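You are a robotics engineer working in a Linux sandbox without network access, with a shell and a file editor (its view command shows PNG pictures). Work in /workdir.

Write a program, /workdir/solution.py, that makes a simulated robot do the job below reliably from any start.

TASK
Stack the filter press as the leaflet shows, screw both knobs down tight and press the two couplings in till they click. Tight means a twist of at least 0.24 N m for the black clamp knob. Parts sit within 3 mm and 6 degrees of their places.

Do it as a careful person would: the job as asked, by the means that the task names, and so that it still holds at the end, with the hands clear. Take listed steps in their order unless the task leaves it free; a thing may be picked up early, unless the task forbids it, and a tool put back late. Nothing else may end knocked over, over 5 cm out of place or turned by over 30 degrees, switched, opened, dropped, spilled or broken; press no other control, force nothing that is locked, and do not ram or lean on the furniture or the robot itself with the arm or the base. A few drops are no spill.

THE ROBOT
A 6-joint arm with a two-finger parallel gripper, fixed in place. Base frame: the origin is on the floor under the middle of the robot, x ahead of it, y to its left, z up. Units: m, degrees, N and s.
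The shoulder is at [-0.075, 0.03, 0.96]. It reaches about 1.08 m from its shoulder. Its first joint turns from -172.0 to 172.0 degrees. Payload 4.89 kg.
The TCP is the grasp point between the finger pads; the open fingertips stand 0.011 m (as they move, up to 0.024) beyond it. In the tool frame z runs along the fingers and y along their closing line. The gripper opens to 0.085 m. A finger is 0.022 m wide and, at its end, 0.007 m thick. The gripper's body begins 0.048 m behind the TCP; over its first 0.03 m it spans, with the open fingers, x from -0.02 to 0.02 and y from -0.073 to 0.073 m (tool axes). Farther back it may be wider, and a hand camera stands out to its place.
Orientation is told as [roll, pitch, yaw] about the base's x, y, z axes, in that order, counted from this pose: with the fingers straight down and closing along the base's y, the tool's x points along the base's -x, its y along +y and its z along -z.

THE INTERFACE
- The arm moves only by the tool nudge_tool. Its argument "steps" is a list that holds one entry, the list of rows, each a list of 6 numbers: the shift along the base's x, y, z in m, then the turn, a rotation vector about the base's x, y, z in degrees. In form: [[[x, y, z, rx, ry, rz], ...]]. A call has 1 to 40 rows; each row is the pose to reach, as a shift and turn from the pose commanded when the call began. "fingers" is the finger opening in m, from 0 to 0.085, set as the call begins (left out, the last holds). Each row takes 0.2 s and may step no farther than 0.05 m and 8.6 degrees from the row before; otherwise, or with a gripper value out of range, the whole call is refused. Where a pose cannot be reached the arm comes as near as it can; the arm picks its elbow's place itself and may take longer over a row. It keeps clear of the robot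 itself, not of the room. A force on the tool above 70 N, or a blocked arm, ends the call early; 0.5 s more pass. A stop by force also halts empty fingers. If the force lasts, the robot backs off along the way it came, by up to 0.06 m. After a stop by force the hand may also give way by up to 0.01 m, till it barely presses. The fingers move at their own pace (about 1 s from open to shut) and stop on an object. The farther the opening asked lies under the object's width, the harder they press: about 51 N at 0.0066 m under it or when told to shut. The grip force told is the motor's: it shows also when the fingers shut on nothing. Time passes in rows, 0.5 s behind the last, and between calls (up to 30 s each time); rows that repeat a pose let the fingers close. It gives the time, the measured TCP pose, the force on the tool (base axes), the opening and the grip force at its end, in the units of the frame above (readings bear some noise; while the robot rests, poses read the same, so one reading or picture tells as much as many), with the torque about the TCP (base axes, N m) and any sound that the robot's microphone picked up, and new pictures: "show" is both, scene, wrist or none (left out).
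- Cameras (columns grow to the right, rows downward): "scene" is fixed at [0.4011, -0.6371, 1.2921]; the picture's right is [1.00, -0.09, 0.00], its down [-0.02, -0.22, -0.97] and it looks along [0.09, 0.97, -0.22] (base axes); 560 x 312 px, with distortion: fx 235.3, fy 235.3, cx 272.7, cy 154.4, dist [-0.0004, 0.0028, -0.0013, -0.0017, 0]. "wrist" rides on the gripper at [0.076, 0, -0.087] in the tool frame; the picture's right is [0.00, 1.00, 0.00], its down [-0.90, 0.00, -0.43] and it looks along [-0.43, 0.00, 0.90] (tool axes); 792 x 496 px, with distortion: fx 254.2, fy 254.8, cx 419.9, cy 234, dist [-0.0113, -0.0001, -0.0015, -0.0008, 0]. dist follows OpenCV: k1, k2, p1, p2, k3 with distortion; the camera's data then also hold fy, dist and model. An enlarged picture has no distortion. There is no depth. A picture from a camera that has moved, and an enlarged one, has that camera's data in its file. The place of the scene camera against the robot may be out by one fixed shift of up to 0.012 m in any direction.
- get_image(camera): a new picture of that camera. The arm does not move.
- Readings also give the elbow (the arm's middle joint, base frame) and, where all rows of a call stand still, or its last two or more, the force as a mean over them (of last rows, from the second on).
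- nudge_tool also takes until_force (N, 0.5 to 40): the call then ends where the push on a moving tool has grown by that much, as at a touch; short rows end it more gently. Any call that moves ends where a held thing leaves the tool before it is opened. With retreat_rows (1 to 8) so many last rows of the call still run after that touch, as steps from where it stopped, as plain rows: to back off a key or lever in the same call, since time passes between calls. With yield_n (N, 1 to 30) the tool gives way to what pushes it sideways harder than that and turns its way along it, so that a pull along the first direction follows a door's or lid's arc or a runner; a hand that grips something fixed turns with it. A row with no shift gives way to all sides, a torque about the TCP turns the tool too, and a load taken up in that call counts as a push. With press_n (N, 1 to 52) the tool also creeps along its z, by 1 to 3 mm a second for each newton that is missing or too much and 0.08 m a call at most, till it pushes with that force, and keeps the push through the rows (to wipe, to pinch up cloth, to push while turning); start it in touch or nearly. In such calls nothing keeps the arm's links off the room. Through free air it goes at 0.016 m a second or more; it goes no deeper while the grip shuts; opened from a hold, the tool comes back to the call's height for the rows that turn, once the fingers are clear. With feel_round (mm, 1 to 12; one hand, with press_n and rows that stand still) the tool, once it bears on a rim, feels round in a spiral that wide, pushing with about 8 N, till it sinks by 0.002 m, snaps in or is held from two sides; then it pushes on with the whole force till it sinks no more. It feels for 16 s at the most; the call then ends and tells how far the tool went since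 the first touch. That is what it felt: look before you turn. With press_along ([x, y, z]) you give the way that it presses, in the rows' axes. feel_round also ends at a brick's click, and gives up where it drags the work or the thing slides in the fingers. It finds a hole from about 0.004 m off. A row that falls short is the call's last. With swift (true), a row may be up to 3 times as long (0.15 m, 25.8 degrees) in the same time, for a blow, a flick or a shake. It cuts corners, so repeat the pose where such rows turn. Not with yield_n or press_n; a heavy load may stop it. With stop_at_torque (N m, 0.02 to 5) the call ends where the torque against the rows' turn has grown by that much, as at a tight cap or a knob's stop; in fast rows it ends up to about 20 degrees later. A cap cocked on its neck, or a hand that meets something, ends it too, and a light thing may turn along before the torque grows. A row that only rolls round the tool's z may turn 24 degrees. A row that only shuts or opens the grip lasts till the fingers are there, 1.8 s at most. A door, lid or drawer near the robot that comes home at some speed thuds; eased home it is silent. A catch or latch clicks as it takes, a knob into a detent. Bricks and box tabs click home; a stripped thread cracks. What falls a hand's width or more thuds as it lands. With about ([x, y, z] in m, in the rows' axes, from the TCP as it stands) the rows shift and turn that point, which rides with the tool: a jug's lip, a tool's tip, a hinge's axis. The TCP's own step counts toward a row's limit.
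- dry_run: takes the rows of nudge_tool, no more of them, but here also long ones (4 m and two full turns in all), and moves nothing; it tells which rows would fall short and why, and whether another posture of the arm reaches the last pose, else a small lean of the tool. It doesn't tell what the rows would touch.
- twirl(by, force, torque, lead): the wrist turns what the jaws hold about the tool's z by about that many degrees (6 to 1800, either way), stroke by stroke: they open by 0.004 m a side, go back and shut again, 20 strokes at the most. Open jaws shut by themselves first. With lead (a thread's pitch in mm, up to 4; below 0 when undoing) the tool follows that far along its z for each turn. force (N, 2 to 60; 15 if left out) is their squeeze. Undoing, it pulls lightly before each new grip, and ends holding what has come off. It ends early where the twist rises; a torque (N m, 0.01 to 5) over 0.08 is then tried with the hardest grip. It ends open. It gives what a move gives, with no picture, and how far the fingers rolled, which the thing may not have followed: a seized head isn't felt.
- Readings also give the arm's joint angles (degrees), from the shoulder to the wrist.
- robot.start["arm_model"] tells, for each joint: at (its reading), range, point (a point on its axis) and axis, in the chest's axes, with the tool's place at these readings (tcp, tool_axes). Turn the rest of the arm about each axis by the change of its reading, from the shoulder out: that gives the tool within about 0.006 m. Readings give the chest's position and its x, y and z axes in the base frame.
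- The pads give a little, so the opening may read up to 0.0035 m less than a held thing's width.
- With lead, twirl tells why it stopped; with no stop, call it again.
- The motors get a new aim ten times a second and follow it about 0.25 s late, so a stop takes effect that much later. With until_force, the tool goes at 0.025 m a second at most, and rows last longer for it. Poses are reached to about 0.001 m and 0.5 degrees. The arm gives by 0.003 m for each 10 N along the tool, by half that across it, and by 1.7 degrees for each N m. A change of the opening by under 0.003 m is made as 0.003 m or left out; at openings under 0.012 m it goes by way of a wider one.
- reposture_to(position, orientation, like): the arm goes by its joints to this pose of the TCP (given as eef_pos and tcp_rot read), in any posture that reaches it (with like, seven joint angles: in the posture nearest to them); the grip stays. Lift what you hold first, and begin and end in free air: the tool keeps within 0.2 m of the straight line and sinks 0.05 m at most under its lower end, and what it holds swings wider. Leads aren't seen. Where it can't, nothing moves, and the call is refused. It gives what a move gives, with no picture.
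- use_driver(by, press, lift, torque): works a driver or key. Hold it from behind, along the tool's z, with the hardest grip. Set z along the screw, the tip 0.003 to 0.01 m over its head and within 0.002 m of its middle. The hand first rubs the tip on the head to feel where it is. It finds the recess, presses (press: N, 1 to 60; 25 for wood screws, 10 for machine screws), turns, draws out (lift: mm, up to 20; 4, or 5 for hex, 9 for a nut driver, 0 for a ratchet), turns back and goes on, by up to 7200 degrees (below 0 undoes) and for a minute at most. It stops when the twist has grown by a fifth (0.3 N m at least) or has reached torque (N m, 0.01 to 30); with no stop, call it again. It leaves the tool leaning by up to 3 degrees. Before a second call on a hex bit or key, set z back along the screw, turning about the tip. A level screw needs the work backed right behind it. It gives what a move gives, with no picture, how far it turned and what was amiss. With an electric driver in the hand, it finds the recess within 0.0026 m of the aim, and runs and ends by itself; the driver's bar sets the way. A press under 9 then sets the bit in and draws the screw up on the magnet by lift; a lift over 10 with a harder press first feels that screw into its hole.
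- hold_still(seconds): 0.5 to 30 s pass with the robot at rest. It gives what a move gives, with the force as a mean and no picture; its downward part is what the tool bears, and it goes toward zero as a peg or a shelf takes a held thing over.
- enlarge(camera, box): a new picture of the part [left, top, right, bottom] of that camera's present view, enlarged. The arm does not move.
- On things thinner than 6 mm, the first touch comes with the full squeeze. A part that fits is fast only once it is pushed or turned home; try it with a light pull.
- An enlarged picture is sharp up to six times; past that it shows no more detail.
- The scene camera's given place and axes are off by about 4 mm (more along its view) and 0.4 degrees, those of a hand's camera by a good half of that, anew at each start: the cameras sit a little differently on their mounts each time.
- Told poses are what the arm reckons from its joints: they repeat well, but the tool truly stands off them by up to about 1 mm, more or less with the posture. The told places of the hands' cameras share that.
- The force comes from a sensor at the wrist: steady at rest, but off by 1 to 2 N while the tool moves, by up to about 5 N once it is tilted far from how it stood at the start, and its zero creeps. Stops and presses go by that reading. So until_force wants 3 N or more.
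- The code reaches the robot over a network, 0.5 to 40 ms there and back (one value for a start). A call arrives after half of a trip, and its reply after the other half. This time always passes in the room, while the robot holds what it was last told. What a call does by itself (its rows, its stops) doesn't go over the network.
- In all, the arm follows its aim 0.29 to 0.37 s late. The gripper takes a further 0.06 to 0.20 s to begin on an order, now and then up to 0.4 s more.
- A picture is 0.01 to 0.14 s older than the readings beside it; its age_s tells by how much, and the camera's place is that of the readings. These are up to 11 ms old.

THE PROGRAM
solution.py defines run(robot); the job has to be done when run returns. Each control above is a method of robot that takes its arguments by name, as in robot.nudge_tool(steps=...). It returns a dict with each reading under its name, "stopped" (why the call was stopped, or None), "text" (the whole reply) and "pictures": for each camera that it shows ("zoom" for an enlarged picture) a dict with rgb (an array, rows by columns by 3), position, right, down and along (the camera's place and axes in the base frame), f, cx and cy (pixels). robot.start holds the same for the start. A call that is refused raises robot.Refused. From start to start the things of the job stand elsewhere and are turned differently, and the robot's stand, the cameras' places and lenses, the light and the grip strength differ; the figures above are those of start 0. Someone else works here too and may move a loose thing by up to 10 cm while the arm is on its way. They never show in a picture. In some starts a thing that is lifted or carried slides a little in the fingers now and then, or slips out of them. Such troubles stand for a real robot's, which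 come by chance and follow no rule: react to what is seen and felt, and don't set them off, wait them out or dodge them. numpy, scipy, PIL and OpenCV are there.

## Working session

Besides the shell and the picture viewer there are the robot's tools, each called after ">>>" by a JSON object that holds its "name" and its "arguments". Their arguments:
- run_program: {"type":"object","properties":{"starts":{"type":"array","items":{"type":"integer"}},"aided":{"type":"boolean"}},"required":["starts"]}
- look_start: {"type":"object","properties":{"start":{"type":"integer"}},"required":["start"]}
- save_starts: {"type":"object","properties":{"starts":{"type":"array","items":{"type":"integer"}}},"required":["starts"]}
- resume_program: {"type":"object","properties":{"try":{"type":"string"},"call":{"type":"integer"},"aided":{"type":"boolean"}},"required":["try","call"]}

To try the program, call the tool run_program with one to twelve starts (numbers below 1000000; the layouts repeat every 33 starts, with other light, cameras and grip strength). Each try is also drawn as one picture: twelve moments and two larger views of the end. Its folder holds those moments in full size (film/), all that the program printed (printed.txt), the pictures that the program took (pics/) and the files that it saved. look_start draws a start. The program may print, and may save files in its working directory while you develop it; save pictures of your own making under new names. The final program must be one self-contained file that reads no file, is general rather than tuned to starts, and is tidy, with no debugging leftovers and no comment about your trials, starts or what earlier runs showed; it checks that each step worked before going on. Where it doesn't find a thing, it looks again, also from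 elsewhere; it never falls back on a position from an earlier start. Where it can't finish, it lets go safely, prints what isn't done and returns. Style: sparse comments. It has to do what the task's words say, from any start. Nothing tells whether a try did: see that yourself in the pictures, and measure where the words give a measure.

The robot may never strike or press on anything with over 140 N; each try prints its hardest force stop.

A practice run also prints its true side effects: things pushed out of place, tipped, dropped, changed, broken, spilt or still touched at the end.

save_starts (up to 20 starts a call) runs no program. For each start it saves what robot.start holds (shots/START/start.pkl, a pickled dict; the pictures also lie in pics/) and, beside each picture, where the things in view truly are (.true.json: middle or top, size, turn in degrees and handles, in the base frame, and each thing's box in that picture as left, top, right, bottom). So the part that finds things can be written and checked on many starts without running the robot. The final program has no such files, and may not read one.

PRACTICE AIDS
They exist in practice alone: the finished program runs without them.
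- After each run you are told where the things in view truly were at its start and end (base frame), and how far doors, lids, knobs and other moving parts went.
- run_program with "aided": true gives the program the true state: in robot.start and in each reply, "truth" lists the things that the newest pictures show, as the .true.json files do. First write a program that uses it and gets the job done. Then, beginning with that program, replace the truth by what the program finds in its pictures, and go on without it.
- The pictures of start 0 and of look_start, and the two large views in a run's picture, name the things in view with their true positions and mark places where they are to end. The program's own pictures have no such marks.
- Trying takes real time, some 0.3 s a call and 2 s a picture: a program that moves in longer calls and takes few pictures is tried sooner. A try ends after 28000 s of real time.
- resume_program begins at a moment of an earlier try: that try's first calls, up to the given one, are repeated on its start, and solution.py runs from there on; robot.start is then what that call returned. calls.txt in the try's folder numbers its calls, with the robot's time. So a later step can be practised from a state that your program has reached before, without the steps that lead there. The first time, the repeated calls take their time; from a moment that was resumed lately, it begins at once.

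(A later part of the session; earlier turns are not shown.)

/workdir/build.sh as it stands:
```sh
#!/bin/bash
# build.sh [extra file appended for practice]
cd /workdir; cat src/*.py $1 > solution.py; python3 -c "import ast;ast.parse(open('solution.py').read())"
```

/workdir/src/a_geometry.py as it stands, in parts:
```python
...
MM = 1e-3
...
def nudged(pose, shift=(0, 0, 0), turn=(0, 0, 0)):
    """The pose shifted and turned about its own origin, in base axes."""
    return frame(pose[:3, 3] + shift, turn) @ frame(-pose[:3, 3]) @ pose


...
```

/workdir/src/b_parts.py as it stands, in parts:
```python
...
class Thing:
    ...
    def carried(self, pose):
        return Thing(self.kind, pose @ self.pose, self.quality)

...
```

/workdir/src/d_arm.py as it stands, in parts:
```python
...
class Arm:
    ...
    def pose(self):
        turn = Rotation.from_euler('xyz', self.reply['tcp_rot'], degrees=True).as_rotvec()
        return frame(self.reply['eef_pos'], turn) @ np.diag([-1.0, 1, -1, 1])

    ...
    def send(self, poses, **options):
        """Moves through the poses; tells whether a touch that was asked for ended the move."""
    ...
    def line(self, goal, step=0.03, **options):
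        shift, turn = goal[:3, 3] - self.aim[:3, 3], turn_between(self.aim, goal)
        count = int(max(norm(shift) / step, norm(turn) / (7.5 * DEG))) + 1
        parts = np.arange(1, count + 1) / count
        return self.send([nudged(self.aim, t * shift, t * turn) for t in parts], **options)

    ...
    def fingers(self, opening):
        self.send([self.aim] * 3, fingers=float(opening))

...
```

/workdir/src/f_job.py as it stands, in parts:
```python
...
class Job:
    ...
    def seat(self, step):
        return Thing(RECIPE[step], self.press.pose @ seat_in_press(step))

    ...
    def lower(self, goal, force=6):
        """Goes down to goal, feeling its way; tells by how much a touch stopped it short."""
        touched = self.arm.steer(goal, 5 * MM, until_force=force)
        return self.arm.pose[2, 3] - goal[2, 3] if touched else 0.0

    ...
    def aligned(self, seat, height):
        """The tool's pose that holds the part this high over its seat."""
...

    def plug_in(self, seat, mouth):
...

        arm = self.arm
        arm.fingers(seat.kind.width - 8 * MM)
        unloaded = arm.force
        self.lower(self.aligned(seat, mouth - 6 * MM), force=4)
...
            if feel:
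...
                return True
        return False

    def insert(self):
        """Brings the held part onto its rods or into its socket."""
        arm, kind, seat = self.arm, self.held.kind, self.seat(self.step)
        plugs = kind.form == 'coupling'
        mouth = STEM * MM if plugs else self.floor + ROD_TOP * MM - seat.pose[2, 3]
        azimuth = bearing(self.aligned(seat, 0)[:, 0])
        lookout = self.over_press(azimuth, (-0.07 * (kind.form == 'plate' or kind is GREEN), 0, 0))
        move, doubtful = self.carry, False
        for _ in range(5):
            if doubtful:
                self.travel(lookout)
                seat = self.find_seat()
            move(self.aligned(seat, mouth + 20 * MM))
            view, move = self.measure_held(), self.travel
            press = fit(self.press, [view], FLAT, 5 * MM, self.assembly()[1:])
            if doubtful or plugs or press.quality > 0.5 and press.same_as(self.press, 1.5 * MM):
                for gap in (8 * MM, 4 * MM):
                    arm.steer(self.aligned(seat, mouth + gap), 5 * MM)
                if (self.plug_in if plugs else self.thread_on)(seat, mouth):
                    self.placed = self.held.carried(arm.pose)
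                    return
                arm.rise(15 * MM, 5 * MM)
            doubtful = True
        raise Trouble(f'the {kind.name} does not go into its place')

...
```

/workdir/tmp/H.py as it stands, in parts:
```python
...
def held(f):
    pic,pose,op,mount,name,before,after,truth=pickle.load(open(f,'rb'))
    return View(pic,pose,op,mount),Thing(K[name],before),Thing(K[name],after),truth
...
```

>>> {"name": "resume_program", "arguments": {"try": "022_start2", "call": 389, "aided": true}}

```text
start 2: the program ran to its end; ended at 1155 s after 156 calls; force stops 0; side effects: none; picture: runs/027_start2/film.png
truly, at the start (base frame, m): blue drain plate middle [0.491, -0.125, 0.745], turned 109.0 degrees; white filter pad middle [0.699, -0.336, 0.756], turned -94.0 degrees; yellow spacer frame middle [0.455, 0.151, 0.745], turned -5.0 degrees; blue drain plate middle [0.479, 0.006, 0.745], turned 176.0 degrees; black filter pad middle [0.789, -0.342, 0.756], turned -94.0 degrees; yellow spacer frame middle [0.667, 0.165, 0.745], turned -95.0 degrees; blue drain plate middle [0.793, 0.009, 0.745], turned -118.0 degrees; brown filter pad middle [0.61, -0.33, 0.756], turned -94.0 degrees; yellow spacer frame middle [0.854, 0.149, 0.745], turned 176.0 degrees; steel head plate middle [0.603, -0.491, 0.747], turned 99.0 degrees; white sleeve middle [0.529, -0.262, 0.751], turned 174.0 degrees; white sleeve middle [0.668, -0.474, 0.751], turned -35.0 degrees; black clamp knob middle [0.839, -0.207, 0.75], turned -168.0 degrees; black clamp knob middle [0.721, -0.48, 0.75], turned 21.0 degrees; red inlet coupling middle [0.486, -0.22, 0.748], turned -73.0 degrees; green outlet coupling middle [0.698, 0.054, 0.748], turned 32.0 degrees
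truly, at the end (base frame, m): blue drain plate middle [0.723, -0.159, 0.805], turned 90.0 degrees; yellow spacer frame middle [0.723, -0.16, 0.819], turned -90.0 degrees; blue drain plate middle [0.723, -0.16, 0.781], turned 90.0 degrees; yellow spacer frame middle [0.723, -0.16, 0.843], turned 90.0 degrees; blue drain plate middle [0.724, -0.16, 0.829], turned 90.0 degrees; yellow spacer frame middle [0.723, -0.16, 0.795], turned 90.0 degrees; steel head plate middle [0.724, -0.16, 0.855], turned 90.0 degrees; white sleeve middle [0.724, -0.115, 0.873], turned -157.0 degrees; white sleeve middle [0.722, -0.205, 0.872], turned -6.0 degrees; black clamp knob middle [0.723, -0.205, 0.894], turned 91.0 degrees; black clamp knob middle [0.723, -0.115, 0.894], turned 63.0 degrees; red inlet coupling middle [0.723, -0.16, 0.873], turned 165.0 degrees; green outlet coupling middle [0.663, -0.16, 0.783], turned 164.0 degrees; filter press base middle [0.711, -0.16, 0.817], turned -90.0 degrees; coupling block middle [0.598, -0.16, 0.749], turned -90.0 degrees; pad rest middle [0.699, -0.336, 0.747], turned -94.0 degrees
```

```bash
cd /workdir; cut -c1-200 runs/027_start2/log.txt | grep -v "lower short" | sed 's/nudge_tool stop=None//'
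```

```text
#393   measure green coupling q0.63 d=[ 0.12 -0.44  0.  ] r=[ 0.   -0.    0.76] err [-0.44 -0.02  0.04]
#400 t982 s14 measure_held green coupling q0.68 d=[-0.12 -0.21 -0.24] r=[ 0.   -0.15  0.13] err [-0.4  -0.16  0.54]
#400 t982 s14 pick_up green coupling direct=False opening=0.0164 F=29.0 lean=0
#403 t984 s14 measure_held green coupling q0.64 d=[-0.16 -0.08  0.29] r=[ 0.   -0.18 -0.12] err [-0.29 -0.1   0.42]
      #404 nudge_tool stop=stopped in row 8: the force on the tool changed by as much as was aske [] p=[0.6972, 0.0495, 0.7658] F=[-0.2, -0.4, 1.0] open=0.0164 
#406 t990 s14 put_down 
#410   measure green coupling q0.69 d=[ 0.27 -0.11  0.  ] r=[-0.   -0.    0.25] err [ 0.12 -0.19 -0.4 ]
#417 t1004 s14 measure_held green coupling q0.73 d=[ 0.98  0.31 -0.59] r=[-0.01 -0.03  0.04] err [0.4  0.31 1.12]
#417 t1004 s14 pick_up green coupling direct=True opening=0.0164 F=27.5 lean=45
#422 t1014 s14 measure_held green coupling q0.80 d=[-0.1   0.02  0.12] r=[-0.04  0.18  0.06] err [-0.59  0.62  0.78]
free tip [ 0.15 -0.18 16.31] F [0. 0. 0.] T [0.06, 0.31, 0.13] [-0.2, -45.3, -0.4] [([0.664, -0.16, 0.799], 0)]
      #427 nudge_tool stop=stopped in row 4: the force on the tool changed by as much as was aske [] p=[0.6453, -0.1593, 0.8048] F=[0.7, -0.8, 3.6] open=0.0164 
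touch tip [-0.37 -0.44 10.75] F [ 0.9  0.  -0.2] T [-0.01, 0.23, 0.07] [-0.4, -45.1, -0.2] [([0.664, -0.16, 0.793], 1)]
push tip [-0.31 -0.44 10.58] F [0.2 0.3 2. ] T [0.02, 0.18, 0.09] [-0.4, -45.2, -0.2] [([0.664, -0.16, 0.793], 1)]
push tip [-0.35 -0.34 10.21] F [1.2 0.5 3.8] T [0.0, 0.2, 0.09] [-0.4, -45.3, -0.2] [([0.663, -0.16, 0.793], 1)]
push tip [-0.31 -0.31  9.98] F [-1.3 -0.3  4.6] T [0.0, 0.27, 0.08] [-0.5, -45.2, -0.2] [([0.664, -0.16, 0.792], 1)]
push tip [-0.43 -0.41  9.47] F [1.1 0.1 6.7] T [0.07, 0.24, 0.15] [-0.4, -45.5, -0.1] [([0.663, -0.16, 0.792], 1)]
push tip [-0.39 -0.38  8.94] F [-1.1 -0.3  8.7] T [0.03, 0.28, 0.13] [-0.5, -45.4, -0.1] [([0.664, -0.16, 0.791], 1)]
push tip [-0.23 -0.28  8.37] F [-1.5 -0.2 10.7] T [0.06, 0.25, 0.14] [-0.5, -45.5, -0.1] [([0.663, -0.16, 0.791], 1)]
push tip [-0.31 -0.35  8.23] F [ 0.8  1.  11. ] T [0.08, 0.16, 0.14] [-0.5, -45.7, 0.0] [([0.663, -0.16, 0.791], 1)]
push tip [-0.47 -0.21  5.9 ] F [-1.7  0.8 10.8] T [0.0, 0.19, 0.07] [-0.6, -45.6, 0.0] [([0.663, -0.16, 0.789], 1)]
push tip [-0.49 -0.31  5.89] F [ 0.6  1.8 13.4] T [0.03, 0.06, 0.08] [-0.6, -45.9, 0.0] [([0.663, -0.16, 0.788], 1)]
relax tip [-0.49 -0.31  5.79] F [ 0.6  1.6 13.4] T [0.05, 0.06, 0.1] [-0.6, -45.9, 0.0] [([0.663, -0.16, 0.788], 1)]
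open [([0.663, -0.16, 0.788], 1)]
away [([0.663, -0.16, 0.788], 1)]
      #454  [] p=[0.6636, -0.1592, 0.8748] F=[0.0, -0.2, 0.7] open=0.03 
      #455  [] p=[0.6637, -0.1592, 0.8748] F=[0.0, 0.0, 0.5] open=0.0 
      #456  [] p=[0.6632, -0.1588, 0.8453] F=[-0.4, -0.1, 0.3] open=0.0 
      #457 nudge_tool stop=stopped in row 5: the force on the tool changed by as much as was aske [] p=[0.6635, -0.1589, 0.8347] F=[-0.1, -0.6, 1.4] open=0.0 
      #458  [] p=[0.6636, -0.159, 0.8347] F=[-1.0, -0.1, 5.2] open=0.0 
      #459  [] p=[0.664, -0.1592, 0.8346] F=[-1.2, -0.1, 9.9] open=0.0 
      #460  [] p=[0.6645, -0.159, 0.8347] F=[-0.8, -0.9, 13.2] open=0.0 
      #461  [] p=[0.6645, -0.1594, 0.8345] F=[-0.4, -0.1, 17.5] open=0.0 
      #462  [] p=[0.6646, -0.1595, 0.8342] F=[-0.5, 0.0, 19.8] open=0.0 
      #463  [] p=[0.665, -0.1597, 0.8338] F=[-1.1, 0.5, 24.1] open=0.0 
      #464  [] p=[0.6653, -0.1594, 0.8334] F=[-1.0, -0.1, 27.5] open=0.0 
      #465  [] p=[0.6649, -0.1598, 0.8331] F=[-2.1, -0.5, 32.8] open=0.0 
      #466  [] p=[0.6652, -0.1597, 0.833] F=[-2.5, -0.4, 35.2] open=0.0 
      #467  ['heard: snap'] p=[0.6641, -0.1597, 0.8293] F=[-3.9, 0.8, 32.1] open=0.0 
      #468  [] p=[0.6628, -0.1585, 0.8803] F=[-0.3, -0.6, 0.5] open=0.0 
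#468 t1064 s14 click_in -0.0005322382140746651
clicked [([0.663, -0.16, 0.783], 0)]
#474   measure red coupling q0.62 d=[0.08 0.36 0.  ] r=[-0.   -0.    0.67] err [-0.86  0.13  0.04]
#481 t1083 s15 measure_held red coupling q0.78 d=[ 0.42  0.32 -0.57] r=[-0.01  0.14 -0.02] err [-1.07  0.09  1.08]
#481 t1083 s15 pick_up red coupling direct=True opening=0.0164 F=28.6 lean=45
#487 t1097 s15 measure_held red coupling q0.79 d=[ 0.76 -0.03  0.89] r=[0.   0.09 0.  ] err [-0.56 -0.02  0.11]
free tip [-0.25  0.19 16.57] F [0. 0. 0.] T [0.01, 0.31, 0.1] [-0.2, -45.8, 0.2] [([0.724, -0.159, 0.889], 1)]
      #492 nudge_tool stop=stopped in row 4: the force on the tool changed by as much as was aske [] p=[0.7045, -0.1598, 0.8951] F=[0.6, -0.4, 2.1] open=0.0164 
touch tip [-0.23 -0.65 10.97] F [ 0.3  0.1 -1. ] T [0.0, 0.22, 0.06] [-0.3, -45.5, 0.0] [([0.724, -0.16, 0.884], 0)]
push tip [-0.21 -0.55 10.84] F [-0.8  1.8  1.8] T [0.0, 0.22, 0.07] [-0.3, -45.7, 0.0] [([0.724, -0.16, 0.883], 0)]
push tip [-0.15 -0.51 10.07] F [-1.   1.2  2.5] T [0.04, 0.04, 0.1] [-0.3, -45.8, 0.1] [([0.723, -0.16, 0.883], 1)]
push tip [-0.19 -0.58  9.9 ] F [-0.9  1.2  3.8] T [0.02, 0.04, 0.08] [-0.4, -45.9, 0.1] [([0.723, -0.16, 0.882], 1)]
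push tip [-0.23 -0.58  9.64] F [-0.9  1.1  5.8] T [0.02, 0.03, 0.09] [-0.4, -46.0, 0.1] [([0.723, -0.16, 0.882], 1)]
push tip [-0.37 -0.28  9.17] F [-0.7  1.2  8.1] T [0.03, -0.01, 0.09] [-0.4, -46.1, 0.1] [([0.723, -0.16, 0.882], 1)]
push tip [-0.35 -0.31  8.74] F [-0.7  1.3 10.3] T [0.02, -0.06, 0.1] [-0.5, -46.3, 0.2] [([0.723, -0.16, 0.881], 1)]
push tip [-0.33 -0.31  8.2 ] F [ 0.3 -0.7 12. ] T [-0.01, -0.13, 0.08] [-0.7, -46.5, 0.3] [([0.723, -0.16, 0.881], 1)]
push tip [-0.33 -0.31  8.  ] F [-0.2  1.2 12.8] T [0.04, -0.12, 0.12] [-0.5, -46.5, 0.2] [([0.723, -0.16, 0.881], 1)]
push tip [-0.23 -0.27  7.7 ] F [-2.4 -1.3 14.4] T [-0.04, -0.11, 0.09] [-0.8, -46.5, 0.3] [([0.723, -0.16, 0.88], 1)]
push tip [-0.53 -0.27  5.7 ] F [ 0.4 -1.4 12.1] T [0.01, -0.04, 0.12] [-0.8, -46.5, 0.3] [([0.723, -0.16, 0.878], 2)]
push tip [-0.57 -0.24  5.63] F [-0.3  1.1 14.8] T [0.08, -0.08, 0.16] [-0.6, -46.6, 0.3] [([0.723, -0.16, 0.878], 2)]
push tip [-0.61 -0.24  5.67] F [-0.4  1.5 17. ] T [0.09, -0.14, 0.16] [-0.6, -46.7, 0.3] [([0.723, -0.16, 0.878], 2)]
push tip [-0.49 -0.2   5.34] F [-1.9 -1.3 20.5] T [0.0, -0.17, 0.12] [-0.9, -46.9, 0.4] [([0.723, -0.16, 0.878], 2)]
push tip [-0.43 -0.37  5.17] F [-0.2  1.7 21.3] T [0.06, -0.2, 0.14] [-0.7, -47.0, 0.4] [([0.723, -0.16, 0.878], 2)]
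relax tip [-0.43 -0.37  5.07] F [-0.1  1.5 21.1] T [0.07, -0.22, 0.17] [-0.7, -47.0, 0.4] [([0.723, -0.16, 0.878], 2)]
open [([0.723, -0.16, 0.878], 2)]
away [([0.723, -0.16, 0.878], 2)]
      #529  [] p=[0.7226, -0.1588, 0.9593] F=[-0.2, -0.2, -0.2] open=0.0304 
      #530  [] p=[0.7226, -0.1588, 0.9593] F=[-0.1, -0.4, -0.2] open=0.0 
      #531  [] p=[0.7234, -0.1586, 0.9359] F=[-0.5, 0.0, 0.1] open=0.0 
      #532 nudge_tool stop=stopped in row 5: the force on the tool changed by as much as was aske [] p=[0.7238, -0.1596, 0.924] F=[0.1, -0.4, 1.5] open=0.0 
      #533  [] p=[0.7238, -0.1597, 0.9241] F=[-1.2, 0.0, 4.1] open=0.0 
      #534  [] p=[0.7241, -0.1598, 0.924] F=[-1.3, 0.0, 8.2] open=0.0 
      #535  [] p=[0.7245, -0.1601, 0.9237] F=[-1.6, 0.0, 12.4] open=0.0 
      #536  [] p=[0.7243, -0.16, 0.9236] F=[-0.4, -0.2, 16.0] open=0.0 
      #537  [] p=[0.7241, -0.1598, 0.9235] F=[-1.0, -0.2, 19.6] open=0.0 
      #538  [] p=[0.7244, -0.1601, 0.9233] F=[-1.4, -0.2, 23.6] open=0.0 
      #539  [] p=[0.7243, -0.16, 0.9233] F=[-1.7, 0.1, 25.5] open=0.0 
      #540  [] p=[0.7251, -0.1602, 0.9232] F=[-1.6, -0.6, 29.5] open=0.0 
      #541  [] p=[0.7259, -0.1605, 0.9226] F=[-0.8, -0.8, 34.1] open=0.0 
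      #542  [] p=[0.7255, -0.1606, 0.9224] F=[-0.7, -0.4, 35.8] open=0.0 
      #543  ['heard: snap'] p=[0.7252, -0.16, 0.9186] F=[-2.9, 0.3, 33.9] open=0.0 
      #544  [] p=[0.723, -0.159, 0.9699] F=[-0.7, -0.4, -0.5] open=0.0 
#544 t1155 s15 click_in -0.001232238214074699
clicked [([0.723, -0.16, 0.873], 1)]
end 545 1154.9 295.12568521499634
```

```bash
cd /workdir; python3 - <<'E'
s=open('src/f_job.py').read()
def rep(a,b,new):
    global s
    i=s.index(a); j=s.index(b,i) if b else len(s)
    s=s[:i]+new+s[j:]
rep("    def plug_in(self","    def insert",'''    def plug_in(self, seat, mouth):
        """Pushes the held coupling in till it stands firmly; tells whether it does."""
        def depth():
            return mouth + seat.pose[2, 3] - self.held.carried(arm.pose).pose[2, 3]

        arm = self.arm
        arm.fingers(seat.kind.width - 8 * MM)
        unloaded = arm.force
        self.lower(self.aligned(seat, mouth - 6 * MM), force=4)
        for feel in (False, True) if depth() > -3 * MM else ():
            if feel:
                arm.send([arm.aim] * 2, press_n=9, press_along=[0, 0, -1], feel_round=3)
            while depth() < 5.2 * MM and (push := arm.force - unloaded)[2] < 22:
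                arm.line(nudged(arm.aim, np.r_[0.15 * push[:2], -1.5] * MM))
            reached = depth()
            arm.line(arm.pose)
            if reached > 3.8 * MM:
                return True
        return False

''')
open('src/f_job.py','w').write(s)
E
./build.sh tmp/dbg.py
```

```text
(no output)
```

>>> {"name": "run_program", "arguments": {"starts": [0,1,3,4,5,6,7,9,10,11,14,26], "aided": true}}

```text
start 0: the program ran to its end; ended at 1221 s after 584 calls; force stops 1, the hardest at 70 N; side effects: none; picture: runs/028_start0/film.png
truly, at the start (base frame, m): blue drain plate middle [0.47, 0.554, 0.745], turned -39.0 degrees; white filter pad middle [0.699, 0.31, 0.756], turned -41.0 degrees; yellow spacer frame middle [0.314, 0.448, 0.745], turned 160.0 degrees; blue drain plate middle [0.526, 0.622, 0.745], turned -46.0 degrees; black filter pad middle [0.758, 0.377, 0.756], turned -41.0 degrees; yellow spacer frame middle [0.449, 0.786, 0.745], turned -42.0 degrees; blue drain plate middle [0.597, 0.679, 0.745], turned -35.0 degrees; brown filter pad middle [0.639, 0.242, 0.756], turned -41.0 degrees; yellow spacer frame middle [0.592, 0.864, 0.745], turned 7.0 degrees; steel head plate middle [0.724, 0.119, 0.747], turned 100.0 degrees; white sleeve middle [0.913, 0.324, 0.751], turned -161.0 degrees; white sleeve middle [0.81, 0.186, 0.751], turned -57.0 degrees; black clamp knob middle [0.753, 0.542, 0.75], turned 40.0 degrees; black clamp knob middle [0.835, 0.412, 0.75], turned 64.0 degrees; red inlet coupling middle [0.519, 0.323, 0.748], turned 117.0 degrees
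truly, at the end (base frame, m): blue drain plate middle [0.66, 0.504, 0.805], turned -45.0 degrees; white filter pad middle [0.659, 0.504, 0.788], turned -45.0 degrees; yellow spacer frame middle [0.66, 0.504, 0.795], turned 135.0 degrees; blue drain plate middle [0.66, 0.504, 0.829], turned -45.0 degrees; black filter pad middle [0.66, 0.504, 0.812], turned 135.0 degrees; yellow spacer frame middle [0.66, 0.504, 0.819], turned 135.0 degrees; blue drain plate middle [0.66, 0.504, 0.781], turned -45.0 degrees; brown filter pad middle [0.66, 0.504, 0.836], turned -45.0 degrees; yellow spacer frame middle [0.66, 0.504, 0.843], turned -45.0 degrees; steel head plate middle [0.66, 0.504, 0.855], turned 135.0 degrees; white sleeve middle [0.692, 0.472, 0.873], turned -146.0 degrees; white sleeve middle [0.628, 0.535, 0.873], turned -15.0 degrees; black clamp knob middle [0.691, 0.472, 0.894], turned -131.0 degrees; black clamp knob middle [0.628, 0.536, 0.894], turned 60.0 degrees; red inlet coupling middle [0.66, 0.504, 0.873], turned -150.0 degrees; green outlet coupling middle [0.617, 0.461, 0.783], turned -146.0 degrees
Trouble: the knob is not where it was
The filter press is assembled.

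start 1: the program ran to its end; ended at 1223 s after 575 calls; force stops 0; side effects: none; picture: runs/028_start1/film.png
truly, at the start (base frame, m): blue drain plate middle [0.359, 0.601, 0.745], turned -129.0 degrees; white filter pad middle [0.615, 0.367, 0.756], turned -42.0 degrees; yellow spacer frame middle [0.25, 0.677, 0.745], turned -46.0 degrees; blue drain plate middle [0.337, 0.408, 0.745], turned -85.0 degrees; black filter pad middle [0.675, 0.433, 0.756], turned -42.0 degrees; yellow spacer frame middle [0.317, 0.74, 0.745], turned -38.0 degrees; blue drain plate middle [0.423, 0.817, 0.745], turned -146.0 degrees; brown filter pad middle [0.554, 0.3, 0.756], turned -42.0 degrees; yellow spacer frame middle [0.22, 0.843, 0.745], turned -20.0 degrees; steel head plate middle [0.641, 0.172, 0.747], turned 170.0 degrees; white sleeve middle [0.598, 0.649, 0.751], turned 130.0 degrees; white sleeve middle [0.664, 0.604, 0.751], turned -12.0 degrees; black clamp knob middle [0.751, 0.346, 0.75], turned -132.0 degrees; black clamp knob middle [0.933, 0.525, 0.75], turned -83.0 degrees; red inlet coupling middle [0.465, 0.644, 0.748], turned 59.0 degrees; green outlet coupling middle [0.399, 0.518, 0.748], turned -35.0 degrees
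truly, at the end (base frame, m): blue drain plate middle [0.553, 0.54, 0.781], turned 136.0 degrees; white filter pad middle [0.553, 0.539, 0.788], turned -44.0 degrees; yellow spacer frame middle [0.554, 0.539, 0.819], turned 135.0 degrees; blue drain plate middle [0.554, 0.539, 0.829], turned 135.0 degrees; black filter pad middle [0.553, 0.539, 0.812], turned 135.0 degrees; yellow spacer frame middle [0.553, 0.539, 0.843], turned 135.0 degrees; blue drain plate middle [0.554, 0.539, 0.805], turned 136.0 degrees; brown filter pad middle [0.553, 0.54, 0.836], turned -45.0 degrees; yellow spacer frame middle [0.553, 0.539, 0.795], turned -45.0 degrees; steel head plate middle [0.554, 0.54, 0.855], turned 135.0 degrees; white sleeve middle [0.521, 0.572, 0.873], turned 155.0 degrees; white sleeve middle [0.585, 0.508, 0.873], turned -23.0 degrees; black clamp knob middle [0.522, 0.571, 0.894], turned -146.0 degrees; black clamp knob middle [0.585, 0.508, 0.894], turned -107.0 degrees; red inlet coupling middle [0.554, 0.54, 0.873], turned -150.0 degrees; green outlet coupling middle [0.511, 0.497, 0.783], turned -150.0 degrees
The filter press is assembled.

start 3: the program ran to its end; ended at 1494 s after 716 calls; force stops 0; side effects: none; picture: runs/028_start3/film.png
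truly, at the start (base frame, m): blue drain plate middle [0.361, 0.61, 0.745], turned -169.0 degrees; white filter pad middle [0.732, 0.457, 0.756], turned -59.0 degrees; yellow spacer frame middle [0.28, 0.764, 0.745], turned -169.0 degrees; blue drain plate middle [0.459, 0.72, 0.745], turned 16.0 degrees; black filter pad middle [0.809, 0.504, 0.756], turned -59.0 degrees; yellow spacer frame middle [0.371, 0.844, 0.745], turned -39.0 degrees; blue drain plate middle [0.557, 0.78, 0.745], turned -46.0 degrees; brown filter pad middle [0.655, 0.411, 0.756], turned -59.0 degrees; yellow spacer frame middle [0.527, 0.904, 0.745], turned -140.0 degrees; steel head plate middle [0.446, 0.444, 0.747], turned -97.0 degrees; green outlet coupling middle [0.542, 0.367, 0.748], turned 103.0 degrees
truly, at the end (base frame, m): blue drain plate middle [0.625, 0.61, 0.805], turned 135.0 degrees; white filter pad middle [0.624, 0.61, 0.788], turned -45.0 degrees; yellow spacer frame middle [0.624, 0.61, 0.795], turned 135.0 degrees; blue drain plate middle [0.624, 0.611, 0.781], turned -45.0 degrees; yellow spacer frame middle [0.624, 0.61, 0.819], turned 135.0 degrees; blue drain plate middle [0.624, 0.61, 0.829], turned 136.0 degrees; yellow spacer frame middle [0.624, 0.61, 0.843], turned 135.0 degrees; steel head plate middle [0.624, 0.61, 0.855], turned 135.0 degrees; white sleeve middle [0.592, 0.642, 0.873], turned 71.0 degrees; white sleeve middle [0.656, 0.579, 0.873], turned -70.0 degrees; black clamp knob middle [0.593, 0.642, 0.894], turned -109.0 degrees; black clamp knob middle [0.656, 0.578, 0.894], turned -15.0 degrees; red inlet coupling middle [0.624, 0.611, 0.873], turned -150.0 degrees; green outlet coupling middle [0.582, 0.568, 0.783], turned -151.0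 degrees; filter press base middle [0.616, 0.601, 0.817], turned -45.0 degrees; coupling block middle [0.536, 0.522, 0.749], turned -45.0 degrees
Trouble: the red coupling may not lie flat
Trouble: the press is not where it was
Trouble: the sleeve is not where it was
Trouble: the sleeve is not where it was
Trouble: the green coupling is not where it was
Trouble: the press is not where it was
The filter press is assembled.

start 4: the program ran to its end; ended at 1230 s after 604 calls; force stops 2, the hardest at 75 N; side effects: none; picture: runs/028_start4/film.png
truly, at the start (base frame, m): blue drain plate middle [0.246, 0.553, 0.745], turned -85.0 degrees; white filter pad middle [0.734, 0.402, 0.756], turned -45.0 degrees; yellow spacer frame middle [0.31, 0.678, 0.745], turned -23.0 degrees; blue drain plate middle [0.473, 0.624, 0.745], turned -41.0 degrees; black filter pad middle [0.798, 0.465, 0.756], turned -45.0 degrees; yellow spacer frame middle [0.375, 0.766, 0.745], turned -26.0 degrees; blue drain plate middle [0.538, 0.694, 0.745], turned -40.0 degrees; brown filter pad middle [0.67, 0.338, 0.756], turned -45.0 degrees; yellow spacer frame middle [0.481, 0.874, 0.745], turned 57.0 degrees; steel head plate middle [0.753, 0.229, 0.747], turned -88.0 degrees; white sleeve middle [0.858, 0.249, 0.751], turned 97.0 degrees; white sleeve middle [0.545, 0.295, 0.751], turned 99.0 degrees; black clamp knob middle [0.901, 0.414, 0.75], turned 113.0 degrees; black clamp knob middle [0.826, 0.344, 0.75], turned 32.0 degrees; red inlet coupling middle [0.448, 0.376, 0.748], turned -180.0 degrees; green outlet coupling middle [0.57, 0.377, 0.748], turned -161.0 degrees
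truly, at the end (base frame, m): blue drain plate middle [0.624, 0.54, 0.781], turned 135.0 degrees; yellow spacer frame middle [0.624, 0.54, 0.795], turned -45.0 degrees; blue drain plate middle [0.624, 0.54, 0.829], turned -45.0 degrees; yellow spacer frame middle [0.624, 0.539, 0.819], turned -45.0 degrees; blue drain plate middle [0.624, 0.539, 0.805], turned -45.0 degrees; yellow spacer frame middle [0.625, 0.54, 0.843], turned -45.0 degrees; steel head plate middle [0.624, 0.54, 0.855], turned 135.0 degrees; white sleeve middle [0.593, 0.572, 0.873], turned 133.0 degrees; white sleeve middle [0.656, 0.508, 0.873], turned 121.0 degrees; black clamp knob middle [0.656, 0.508, 0.894], turned 104.0 degrees; black clamp knob middle [0.593, 0.571, 0.894], turned 21.0 degrees; red inlet coupling middle [0.624, 0.54, 0.873], turned -150.0 degrees; green outlet coupling middle [0.582, 0.497, 0.783], turned -150.0 degrees; filter press base middle [0.616, 0.531, 0.817], turned -45.0 degrees; leaflet middle [0.808, 0.686, 0.873], turned -41.0 degrees; coupling block middle [0.536, 0.451, 0.749], turned -45.0 degrees
The filter press is assembled.

start 5: the program ran to its end; ended at 705 s after 350 calls; force stops 0; side effects: none; picture: runs/028_start5/film.png
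truly, at the start (base frame, m): blue drain plate middle [0.52, 0.657, 0.745], turned -144.0 degrees; white filter pad middle [0.805, 0.402, 0.756], turned -45.0 degrees; yellow spacer frame middle [0.297, 0.651, 0.745], turned 89.0 degrees; blue drain plate middle [0.489, 0.416, 0.745], turned -72.0 degrees; black filter pad middle [0.868, 0.465, 0.756], turned -45.0 degrees; yellow spacer frame middle [0.412, 0.748, 0.745], turned -82.0 degrees; blue drain plate middle [0.462, 0.899, 0.745], turned 93.0 degrees; brown filter pad middle [0.741, 0.338, 0.756], turned -45.0 degrees; yellow spacer frame middle [0.387, 0.545, 0.745], turned 54.0 degrees; steel head plate middle [0.73, 0.171, 0.747], turned -100.0 degrees; white sleeve middle [0.729, 0.632, 0.751], turned -33.0 degrees; white sleeve middle [0.982, 0.468, 0.751], turned 142.0 degrees; black clamp knob middle [0.888, 0.333, 0.75], turned 115.0 degrees; black clamp knob middle [0.835, 0.278, 0.75], turned 74.0 degrees; red inlet coupling middle [0.606, 0.623, 0.748], turned -46.0 degrees; green outlet coupling middle [0.646, 0.371, 0.748], turned 157.0 degrees
truly, at the end (base frame, m): blue drain plate middle [0.695, 0.54, 0.781], turned 135.0 degrees; white filter pad middle [0.695, 0.539, 0.788], turned -46.0 degrees; yellow spacer frame middle [0.297, 0.651, 0.745], turned 89.0 degrees; blue drain plate middle [0.695, 0.539, 0.805], turned 135.0 degrees; black filter pad middle [0.61, 0.239, 0.742], turned -41.0 degrees; yellow spacer frame middle [0.412, 0.748, 0.745], turned -82.0 degrees; blue drain plate middle [0.462, 0.899, 0.745], turned 93.0 degrees; brown filter pad middle [0.741, 0.338, 0.756], turned -45.0 degrees; yellow spacer frame middle [0.695, 0.54, 0.795], turned -45.0 degrees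; steel head plate middle [0.73, 0.171, 0.747], turned -100.0 degrees; white sleeve middle [0.547, 0.587, 0.751], turned -34.0 degrees; white sleeve middle [0.982, 0.468, 0.751], turned 142.0 degrees; black clamp knob middle [0.888, 0.333, 0.75], turned 115.0 degrees; black clamp knob middle [0.835, 0.278, 0.75], turned 74.0 degrees; red inlet coupling middle [0.606, 0.623, 0.748], turned -46.0 degrees; green outlet coupling middle [0.646, 0.371, 0.748], turned 157.0 degrees
Trouble: the fingers missed the black pad
Trouble: the fingers missed the black pad
Trouble: the fingers missed the black pad
Trouble: the fingers missed the black pad
Trouble: the fingers missed the black pad
Trouble: the fingers missed the black pad
Trouble: the fingers missed the black pad
Not fitted: black pad, yellow frame, blue plate, brown pad, yellow frame, head plate, sleeve, sleeve, knob, knob, green coupling, red coupling

start 6: the program ran to its end; ended at 1440 s after 682 calls; force stops 1, the hardest at 95 N; side effects: none; picture: runs/028_start6/film.png
truly, at the start (base frame, m): blue drain plate middle [0.414, 0.397, 0.745], turned -160.0 degrees; white filter pad middle [0.686, 0.425, 0.756], turned -42.0 degrees; yellow spacer frame middle [0.254, 0.738, 0.745], turned -34.0 degrees; blue drain plate middle [0.648, 0.663, 0.745], turned -48.0 degrees; black filter pad middle [0.746, 0.491, 0.756], turned -42.0 degrees; yellow spacer frame middle [0.334, 0.817, 0.745], turned -49.0 degrees; blue drain plate middle [0.491, 0.738, 0.745], turned -8.0 degrees; brown filter pad middle [0.626, 0.358, 0.756], turned -42.0 degrees; yellow spacer frame middle [0.409, 0.918, 0.745], turned 55.0 degrees; steel head plate middle [0.689, 0.242, 0.747], turned 72.0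 degrees; white sleeve middle [0.866, 0.523, 0.751], turned -177.0 degrees; white sleeve middle [0.561, 0.417, 0.751], turned 1.0 degrees; black clamp knob middle [0.865, 0.353, 0.75], turned -164.0 degrees; black clamp knob middle [0.994, 0.452, 0.75], turned 115.0 degrees; red inlet coupling middle [0.381, 0.633, 0.748], turned 169.0 degrees; green outlet coupling middle [0.391, 0.558, 0.748], turned 144.0 degrees
truly, at the end (base frame, m): blue drain plate middle [0.588, 0.575, 0.781], turned 135.0 degrees; white filter pad middle [0.589, 0.575, 0.788], turned -45.0 degrees; yellow spacer frame middle [0.589, 0.575, 0.819], turned 135.0 degrees; blue drain plate middle [0.588, 0.575, 0.829], turned 135.0 degrees; black filter pad middle [0.589, 0.575, 0.812], turned -45.0 degrees; yellow spacer frame middle [0.588, 0.575, 0.795], turned 135.0 degrees; blue drain plate middle [0.589, 0.576, 0.805], turned -45.0 degrees; brown filter pad middle [0.588, 0.575, 0.836], turned -45.0 degrees; yellow spacer frame middle [0.589, 0.575, 0.843], turned -45.0 degrees; steel head plate middle [0.589, 0.575, 0.855], turned -45.0 degrees; white sleeve middle [0.62, 0.543, 0.873], turned -147.0 degrees; white sleeve middle [0.557, 0.607, 0.873], turned 38.0 degrees; black clamp knob middle [0.557, 0.607, 0.894], turned -171.0 degrees; black clamp knob middle [0.621, 0.543, 0.894], turned 109.0 degrees; red inlet coupling middle [0.588, 0.575, 0.873], turned -150.0 degrees; green outlet coupling middle [0.546, 0.532, 0.783], turned -151.0 degrees
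Trouble: stopped in row 7: the held thing left the tool; the commanded pose is now the measured one
Trouble: the red coupling is not in the fingers as it should be
Trouble: the red coupling is not where it was
The filter press is assembled.

start 7: the program ran to its end; ended at 1415 s after 664 calls; force stops 0; side effects: none; picture: runs/028_start7/film.png
truly, at the start (base frame, m): blue drain plate middle [0.512, 0.053, 0.745], turned 18.0 degrees; white filter pad middle [0.69, -0.293, 0.756], turned -88.0 degrees; yellow spacer frame middle [0.583, 0.32, 0.745], turned -108.0 degrees; blue drain plate middle [0.687, 0.064, 0.745], turned 110.0 degrees; black filter pad middle [0.779, -0.29, 0.756], turned -88.0 degrees; yellow spacer frame middle [0.699, 0.236, 0.745], turned -89.0 degrees; blue drain plate middle [0.819, 0.027, 0.745], turned -87.0 degrees; brown filter pad middle [0.6, -0.296, 0.756], turned -88.0 degrees; yellow spacer frame middle [0.896, 0.169, 0.745], turned -43.0 degrees; steel head plate middle [0.886, -0.441, 0.747], turned 52.0 degrees; white sleeve middle [0.477, -0.174, 0.751], turned 91.0 degrees; white sleeve middle [0.557, -0.422, 0.751], turned -118.0 degrees; black clamp knob middle [0.403, -0.309, 0.75], turned -6.0 degrees; black clamp knob middle [0.661, -0.425, 0.75], turned 153.0 degrees; red inlet coupling middle [0.51, -0.018, 0.748], turned -91.0 degrees; green outlet coupling middle [0.523, -0.111, 0.748], turned -119.0 degrees
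truly, at the end (base frame, m): blue drain plate middle [0.723, -0.11, 0.805], turned -90.0 degrees; white filter pad middle [0.723, -0.11, 0.788], turned -90.0 degrees; yellow spacer frame middle [0.723, -0.111, 0.819], turned 90.0 degrees; blue drain plate middle [0.723, -0.11, 0.781], turned 90.0 degrees; black filter pad middle [0.723, -0.11, 0.812], turned -90.0 degrees; yellow spacer frame middle [0.723, -0.11, 0.843], turned 90.0 degrees; blue drain plate middle [0.723, -0.11, 0.829], turned -90.0 degrees; brown filter pad middle [0.723, -0.11, 0.836], turned -90.0 degrees; yellow spacer frame middle [0.723, -0.11, 0.795], turned -90.0 degrees; steel head plate middle [0.724, -0.11, 0.855], turned 90.0 degrees; white sleeve middle [0.723, -0.154, 0.873], turned 126.0 degrees; white sleeve middle [0.724, -0.065, 0.872], turned -68.0 degrees; black clamp knob middle [0.723, -0.155, 0.894], turned -85.0 degrees; black clamp knob middle [0.723, -0.065, 0.894], turned 126.0 degrees; red inlet coupling middle [0.724, -0.11, 0.873], turned 165.0 degrees; green outlet coupling middle [0.663, -0.11, 0.783], turned 165.0 degrees
Trouble: a pose was out of reach
Trouble: a pose was out of reach
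Trouble: a pose was out of reach
The filter press is assembled.

start 9: the program ran to its end; ended at 1297 s after 627 calls; force stops 0; side effects: none; picture: runs/028_start9/film.png
truly, at the start (base frame, m): blue drain plate middle [0.421, 0.588, 0.745], turned -45.0 degrees; white filter pad middle [0.739, 0.377, 0.756], turned -43.0 degrees; yellow spacer frame middle [0.265, 0.546, 0.745], turned 22.0 degrees; blue drain plate middle [0.435, 0.413, 0.745], turned 126.0 degrees; black filter pad middle [0.8, 0.443, 0.756], turned -43.0 degrees; yellow spacer frame middle [0.433, 0.713, 0.745], turned 146.0 degrees; blue drain plate middle [0.548, 0.732, 0.745], turned -36.0 degrees; brown filter pad middle [0.678, 0.311, 0.756], turned -43.0 degrees; yellow spacer frame middle [0.397, 0.895, 0.745], turned 101.0 degrees; steel head plate middle [0.899, 0.349, 0.747], turned 158.0 degrees; white sleeve middle [0.57, 0.201, 0.751], turned 163.0 degrees; white sleeve middle [0.747, 0.149, 0.751], turned -143.0 degrees; black clamp knob middle [0.711, 0.596, 0.75], turned 115.0 degrees; black clamp knob middle [0.938, 0.504, 0.75], turned 62.0 degrees; red inlet coupling middle [0.556, 0.268, 0.748], turned -121.0 degrees; green outlet coupling middle [0.474, 0.517, 0.748], turned 23.0 degrees
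truly, at the end (base frame, m): blue drain plate middle [0.624, 0.539, 0.781], turned 135.0 degrees; white filter pad middle [0.624, 0.539, 0.788], turned -45.0 degrees; yellow spacer frame middle [0.624, 0.54, 0.795], turned -45.0 degrees; blue drain plate middle [0.624, 0.539, 0.829], turned 134.0 degrees; black filter pad middle [0.624, 0.539, 0.812], turned -45.0 degrees; yellow spacer frame middle [0.624, 0.54, 0.819], turned 135.0 degrees; blue drain plate middle [0.624, 0.54, 0.805], turned -45.0 degrees; yellow spacer frame middle [0.624, 0.539, 0.843], turned -45.0 degrees; steel head plate middle [0.625, 0.54, 0.855], turned 135.0 degrees; white sleeve middle [0.593, 0.571, 0.873], turned -157.0 degrees; white sleeve middle [0.656, 0.507, 0.873], turned -89.0 degrees; black clamp knob middle [0.593, 0.571, 0.894], turned 72.0 degrees; black clamp knob middle [0.656, 0.508, 0.894], turned -43.0 degrees; red inlet coupling middle [0.624, 0.54, 0.873], turned -151.0 degrees; green outlet coupling middle [0.582, 0.497, 0.783], turned -61.0 degrees; filter press base middle [0.615, 0.531, 0.817], turned -45.0 degrees
Trouble: stopped in row 14: the held thing left the tool; the commanded pose is now the measured one
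The filter press is assembled.

start 10: the program ran to its end; ended at 1297 s after 614 calls; force stops 0; side effects: none; picture: runs/028_start10/film.png
truly, at the start (base frame, m): blue drain plate middle [0.424, 0.516, 0.745], turned -55.0 degrees; white filter pad middle [0.757, 0.336, 0.756], turned -55.0 degrees; yellow spacer frame middle [0.217, 0.633, 0.745], turned 134.0 degrees; blue drain plate middle [0.548, 0.646, 0.745], turned 145.0 degrees; black filter pad middle [0.83, 0.388, 0.756], turned -55.0 degrees; yellow spacer frame middle [0.408, 0.343, 0.745], turned 67.0 degrees; blue drain plate middle [0.349, 0.731, 0.745], turned -84.0 degrees; brown filter pad middle [0.683, 0.284, 0.756], turned -55.0 degrees; yellow spacer frame middle [0.528, 0.844, 0.745], turned -17.0 degrees; steel head plate middle [0.746, 0.091, 0.747], turned 43.0 degrees; white sleeve middle [0.7, 0.148, 0.751], turned 140.0 degrees; white sleeve middle [0.556, 0.239, 0.751], turned -67.0 degrees; black clamp knob middle [0.668, 0.558, 0.75], turned 62.0 degrees; black clamp knob middle [0.911, 0.254, 0.75], turned -88.0 degrees; red inlet coupling middle [0.495, 0.303, 0.748], turned -175.0 degrees; green outlet coupling middle [0.493, 0.554, 0.748], turned 39.0 degrees
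truly, at the end (base frame, m): blue drain plate middle [0.624, 0.468, 0.829], turned 135.0 degrees; white filter pad middle [0.625, 0.468, 0.788], turned -45.0 degrees; yellow spacer frame middle [0.624, 0.468, 0.819], turned -45.0 degrees; blue drain plate middle [0.624, 0.469, 0.805], turned 135.0 degrees; blue drain plate middle [0.624, 0.469, 0.781], turned 135.0 degrees; brown filter pad middle [0.624, 0.469, 0.836], turned -45.0 degrees; yellow spacer frame middle [0.624, 0.468, 0.843], turned -45.0 degrees; steel head plate middle [0.624, 0.469, 0.855], turned 135.0 degrees; white sleeve middle [0.592, 0.501, 0.873], turned -175.0 degrees; white sleeve middle [0.656, 0.437, 0.873], turned -38.0 degrees; black clamp knob middle [0.656, 0.437, 0.894], turned 170.0 degrees; black clamp knob middle [0.593, 0.501, 0.894], turned -115.0 degrees; red inlet coupling middle [0.624, 0.469, 0.873], turned -148.0 degrees; green outlet coupling middle [0.582, 0.426, 0.783], turned -150.0 degrees; filter press base middle [0.616, 0.46, 0.817], turned -45.0 degrees; leaflet middle [0.819, 0.615, 0.873], turned -46.0 degrees
Trouble: the head plate is not where it was
The filter press is assembled.

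start 11: the program ran to its end; ended at 1718 s after 874 calls; force stops 0; side effects: none; picture: runs/028_start11/film.png
truly, at the start (base frame, m): blue drain plate middle [0.461, 0.32, 0.745], turned -180.0 degrees; white filter pad middle [0.714, 0.356, 0.756], turned -47.0 degrees; yellow spacer frame middle [0.318, 0.492, 0.745], turned 132.0 degrees; blue drain plate middle [0.409, 0.626, 0.745], turned 34.0 degrees; black filter pad middle [0.78, 0.417, 0.756], turned -47.0 degrees; yellow spacer frame middle [0.206, 0.77, 0.745], turned 122.0 degrees; blue drain plate middle [0.536, 0.676, 0.745], turned -44.0 degrees; brown filter pad middle [0.648, 0.294, 0.756], turned -47.0 degrees; yellow spacer frame middle [0.388, 0.832, 0.745], turned -146.0 degrees; steel head plate middle [0.831, 0.277, 0.747], turned -3.0 degrees; white sleeve middle [0.66, 0.576, 0.751], turned 107.0 degrees; white sleeve middle [0.934, 0.443, 0.751], turned 13.0 degrees; black clamp knob middle [0.507, 0.161, 0.75], turned -19.0 degrees; black clamp knob middle [1.044, 0.409, 0.75], turned 156.0 degrees; red inlet coupling middle [0.356, 0.55, 0.748], turned 31.0 degrees; green outlet coupling middle [0.413, 0.452, 0.748], turned -35.0 degrees
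truly, at the end (base frame, m): blue drain plate middle [0.589, 0.504, 0.829], turned 135.0 degrees; yellow spacer frame middle [0.589, 0.504, 0.843], turned -44.0 degrees; blue drain plate middle [0.589, 0.504, 0.781], turned -45.0 degrees; yellow spacer frame middle [0.589, 0.503, 0.819], turned -45.0 degrees; blue drain plate middle [0.589, 0.504, 0.805], turned -45.0 degrees; brown filter pad middle [0.589, 0.504, 0.836], turned -45.0 degrees; yellow spacer frame middle [0.589, 0.504, 0.795], turned 135.0 degrees; steel head plate middle [0.589, 0.505, 0.855], turned -45.0 degrees; white sleeve middle [0.557, 0.536, 0.873], turned 69.0 degrees; white sleeve middle [0.62, 0.472, 0.873], turned 56.0 degrees; black clamp knob middle [0.557, 0.536, 0.894], turned -26.0 degrees; black clamp knob middle [0.621, 0.472, 0.894], turned 45.0 degrees; red inlet coupling middle [0.589, 0.504, 0.873], turned -151.0 degrees; green outlet coupling middle [0.547, 0.462, 0.783], turned -150.0 degrees; filter press base middle [0.58, 0.495, 0.817], turned -45.0 degrees; coupling block middle [0.501, 0.416, 0.749], turned -45.0 degrees
Trouble: the knob does not get tight
Trouble: the green coupling does not come home
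Trouble: the green coupling does not come home
Trouble: the green coupling does not come home
The filter press is assembled.

start 14: the program ran to its end; ended at 1523 s after 752 calls; force stops 2, the hardest at 70 N; side effects: none; picture: runs/028_start14/film.png
truly, at the start (base frame, m): blue drain plate middle [0.318, 0.517, 0.745], turned 139.0 degrees; white filter pad middle [0.642, 0.451, 0.756], turned -42.0 degrees; yellow spacer frame middle [0.19, 0.638, 0.745], turned -131.0 degrees; blue drain plate middle [0.376, 0.663, 0.745], turned 66.0 degrees; black filter pad middle [0.702, 0.518, 0.756], turned -42.0 degrees; yellow spacer frame middle [0.224, 0.919, 0.745], turned -11.0 degrees; blue drain plate middle [0.474, 0.779, 0.745], turned -41.0 degrees; brown filter pad middle [0.581, 0.384, 0.756], turned -42.0 degrees; yellow spacer frame middle [0.445, 0.952, 0.745], turned -21.0 degrees; steel head plate middle [0.495, 0.312, 0.747], turned -96.0 degrees; white sleeve middle [0.869, 0.512, 0.751], turned -104.0 degrees; white sleeve middle [0.694, 0.379, 0.751], turned 101.0 degrees; black clamp knob middle [0.819, 0.423, 0.75], turned -48.0 degrees; black clamp knob middle [0.92, 0.438, 0.75], turned -79.0 degrees; red inlet coupling middle [0.405, 0.39, 0.748], turned -122.0 degrees; green outlet coupling middle [0.315, 0.794, 0.748], turned 20.0 degrees
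truly, at the end (base frame, m): blue drain plate middle [0.553, 0.61, 0.829], turned -46.0 degrees; white filter pad middle [0.554, 0.61, 0.788], turned -45.0 degrees; yellow spacer frame middle [0.554, 0.611, 0.795], turned 135.0 degrees; blue drain plate middle [0.554, 0.61, 0.781], turned -45.0 degrees; black filter pad middle [0.554, 0.61, 0.812], turned -46.0 degrees; yellow spacer frame middle [0.554, 0.611, 0.819], turned 135.0 degrees; blue drain plate middle [0.554, 0.61, 0.805], turned 135.0 degrees; brown filter pad middle [0.554, 0.61, 0.836], turned -45.0 degrees; yellow spacer frame middle [0.554, 0.61, 0.843], turned -45.0 degrees; steel head plate middle [0.554, 0.611, 0.855], turned 135.0 degrees; white sleeve middle [0.586, 0.579, 0.873], turned -90.0 degrees; white sleeve middle [0.522, 0.642, 0.873], turned 128.0 degrees; black clamp knob middle [0.522, 0.642, 0.894], turned -87.0 degrees; black clamp knob middle [0.585, 0.578, 0.894], turned -104.0 degrees; red inlet coupling middle [0.554, 0.611, 0.873], turned -150.0 degrees; green outlet coupling middle [0.511, 0.568, 0.783], turned -150.0 degrees
Trouble: the red coupling does not come home
Trouble: the press is not where it was
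Trouble: the press is not where it was
The filter press is assembled.

start 26: the program ran to its end; ended at 1276 s after 622 calls; force stops 0; side effects: none; picture: runs/028_start26/film.png
truly, at the start (base frame, m): blue drain plate middle [0.301, 0.616, 0.745], turned -133.0 degrees; white filter pad middle [0.696, 0.447, 0.756], turned -47.0 degrees; yellow spacer frame middle [0.249, 0.716, 0.745], turned 142.0 degrees; blue drain plate middle [0.317, 0.507, 0.745], turned 55.0 degrees; black filter pad middle [0.762, 0.508, 0.756], turned -47.0 degrees; yellow spacer frame middle [0.322, 0.805, 0.745], turned -69.0 degrees; blue drain plate middle [0.468, 0.702, 0.745], turned 52.0 degrees; brown filter pad middle [0.63, 0.386, 0.756], turned -47.0 degrees; yellow spacer frame middle [0.471, 0.869, 0.745], turned 179.0 degrees; steel head plate middle [0.399, 0.354, 0.747], turned -32.0 degrees; white sleeve middle [0.827, 0.359, 0.751], turned 17.0 degrees; white sleeve middle [0.975, 0.49, 0.751], turned 11.0 degrees; black clamp knob middle [0.694, 0.263, 0.75], turned -47.0 degrees; black clamp knob middle [0.67, 0.645, 0.75], turned 164.0 degrees; red inlet coupling middle [0.428, 0.443, 0.748], turned -177.0 degrees; green outlet coupling middle [0.816, 0.421, 0.748], turned 100.0 degrees
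truly, at the end (base frame, m): blue drain plate middle [0.588, 0.575, 0.829], turned 135.0 degrees; yellow spacer frame middle [0.589, 0.575, 0.819], turned -44.0 degrees; blue drain plate middle [0.589, 0.575, 0.805], turned -45.0 degrees; black filter pad middle [0.589, 0.575, 0.812], turned -45.0 degrees; yellow spacer frame middle [0.588, 0.575, 0.795], turned 135.0 degrees; blue drain plate middle [0.589, 0.575, 0.781], turned -45.0 degrees; brown filter pad middle [0.589, 0.575, 0.836], turned -45.0 degrees; yellow spacer frame middle [0.589, 0.575, 0.843], turned 135.0 degrees; steel head plate middle [0.588, 0.575, 0.855], turned -45.0 degrees; white sleeve middle [0.557, 0.607, 0.872], turned 40.0 degrees; white sleeve middle [0.621, 0.543, 0.873], turned 52.0 degrees; black clamp knob middle [0.557, 0.607, 0.894], turned -80.0 degrees; black clamp knob middle [0.621, 0.543, 0.894], turned 84.0 degrees; red inlet coupling middle [0.588, 0.575, 0.873], turned -148.0 degrees; green outlet coupling middle [0.547, 0.532, 0.783], turned -150.0 degrees; filter press base middle [0.58, 0.566, 0.817], turned -45.0 degrees
The filter press is assembled.
```

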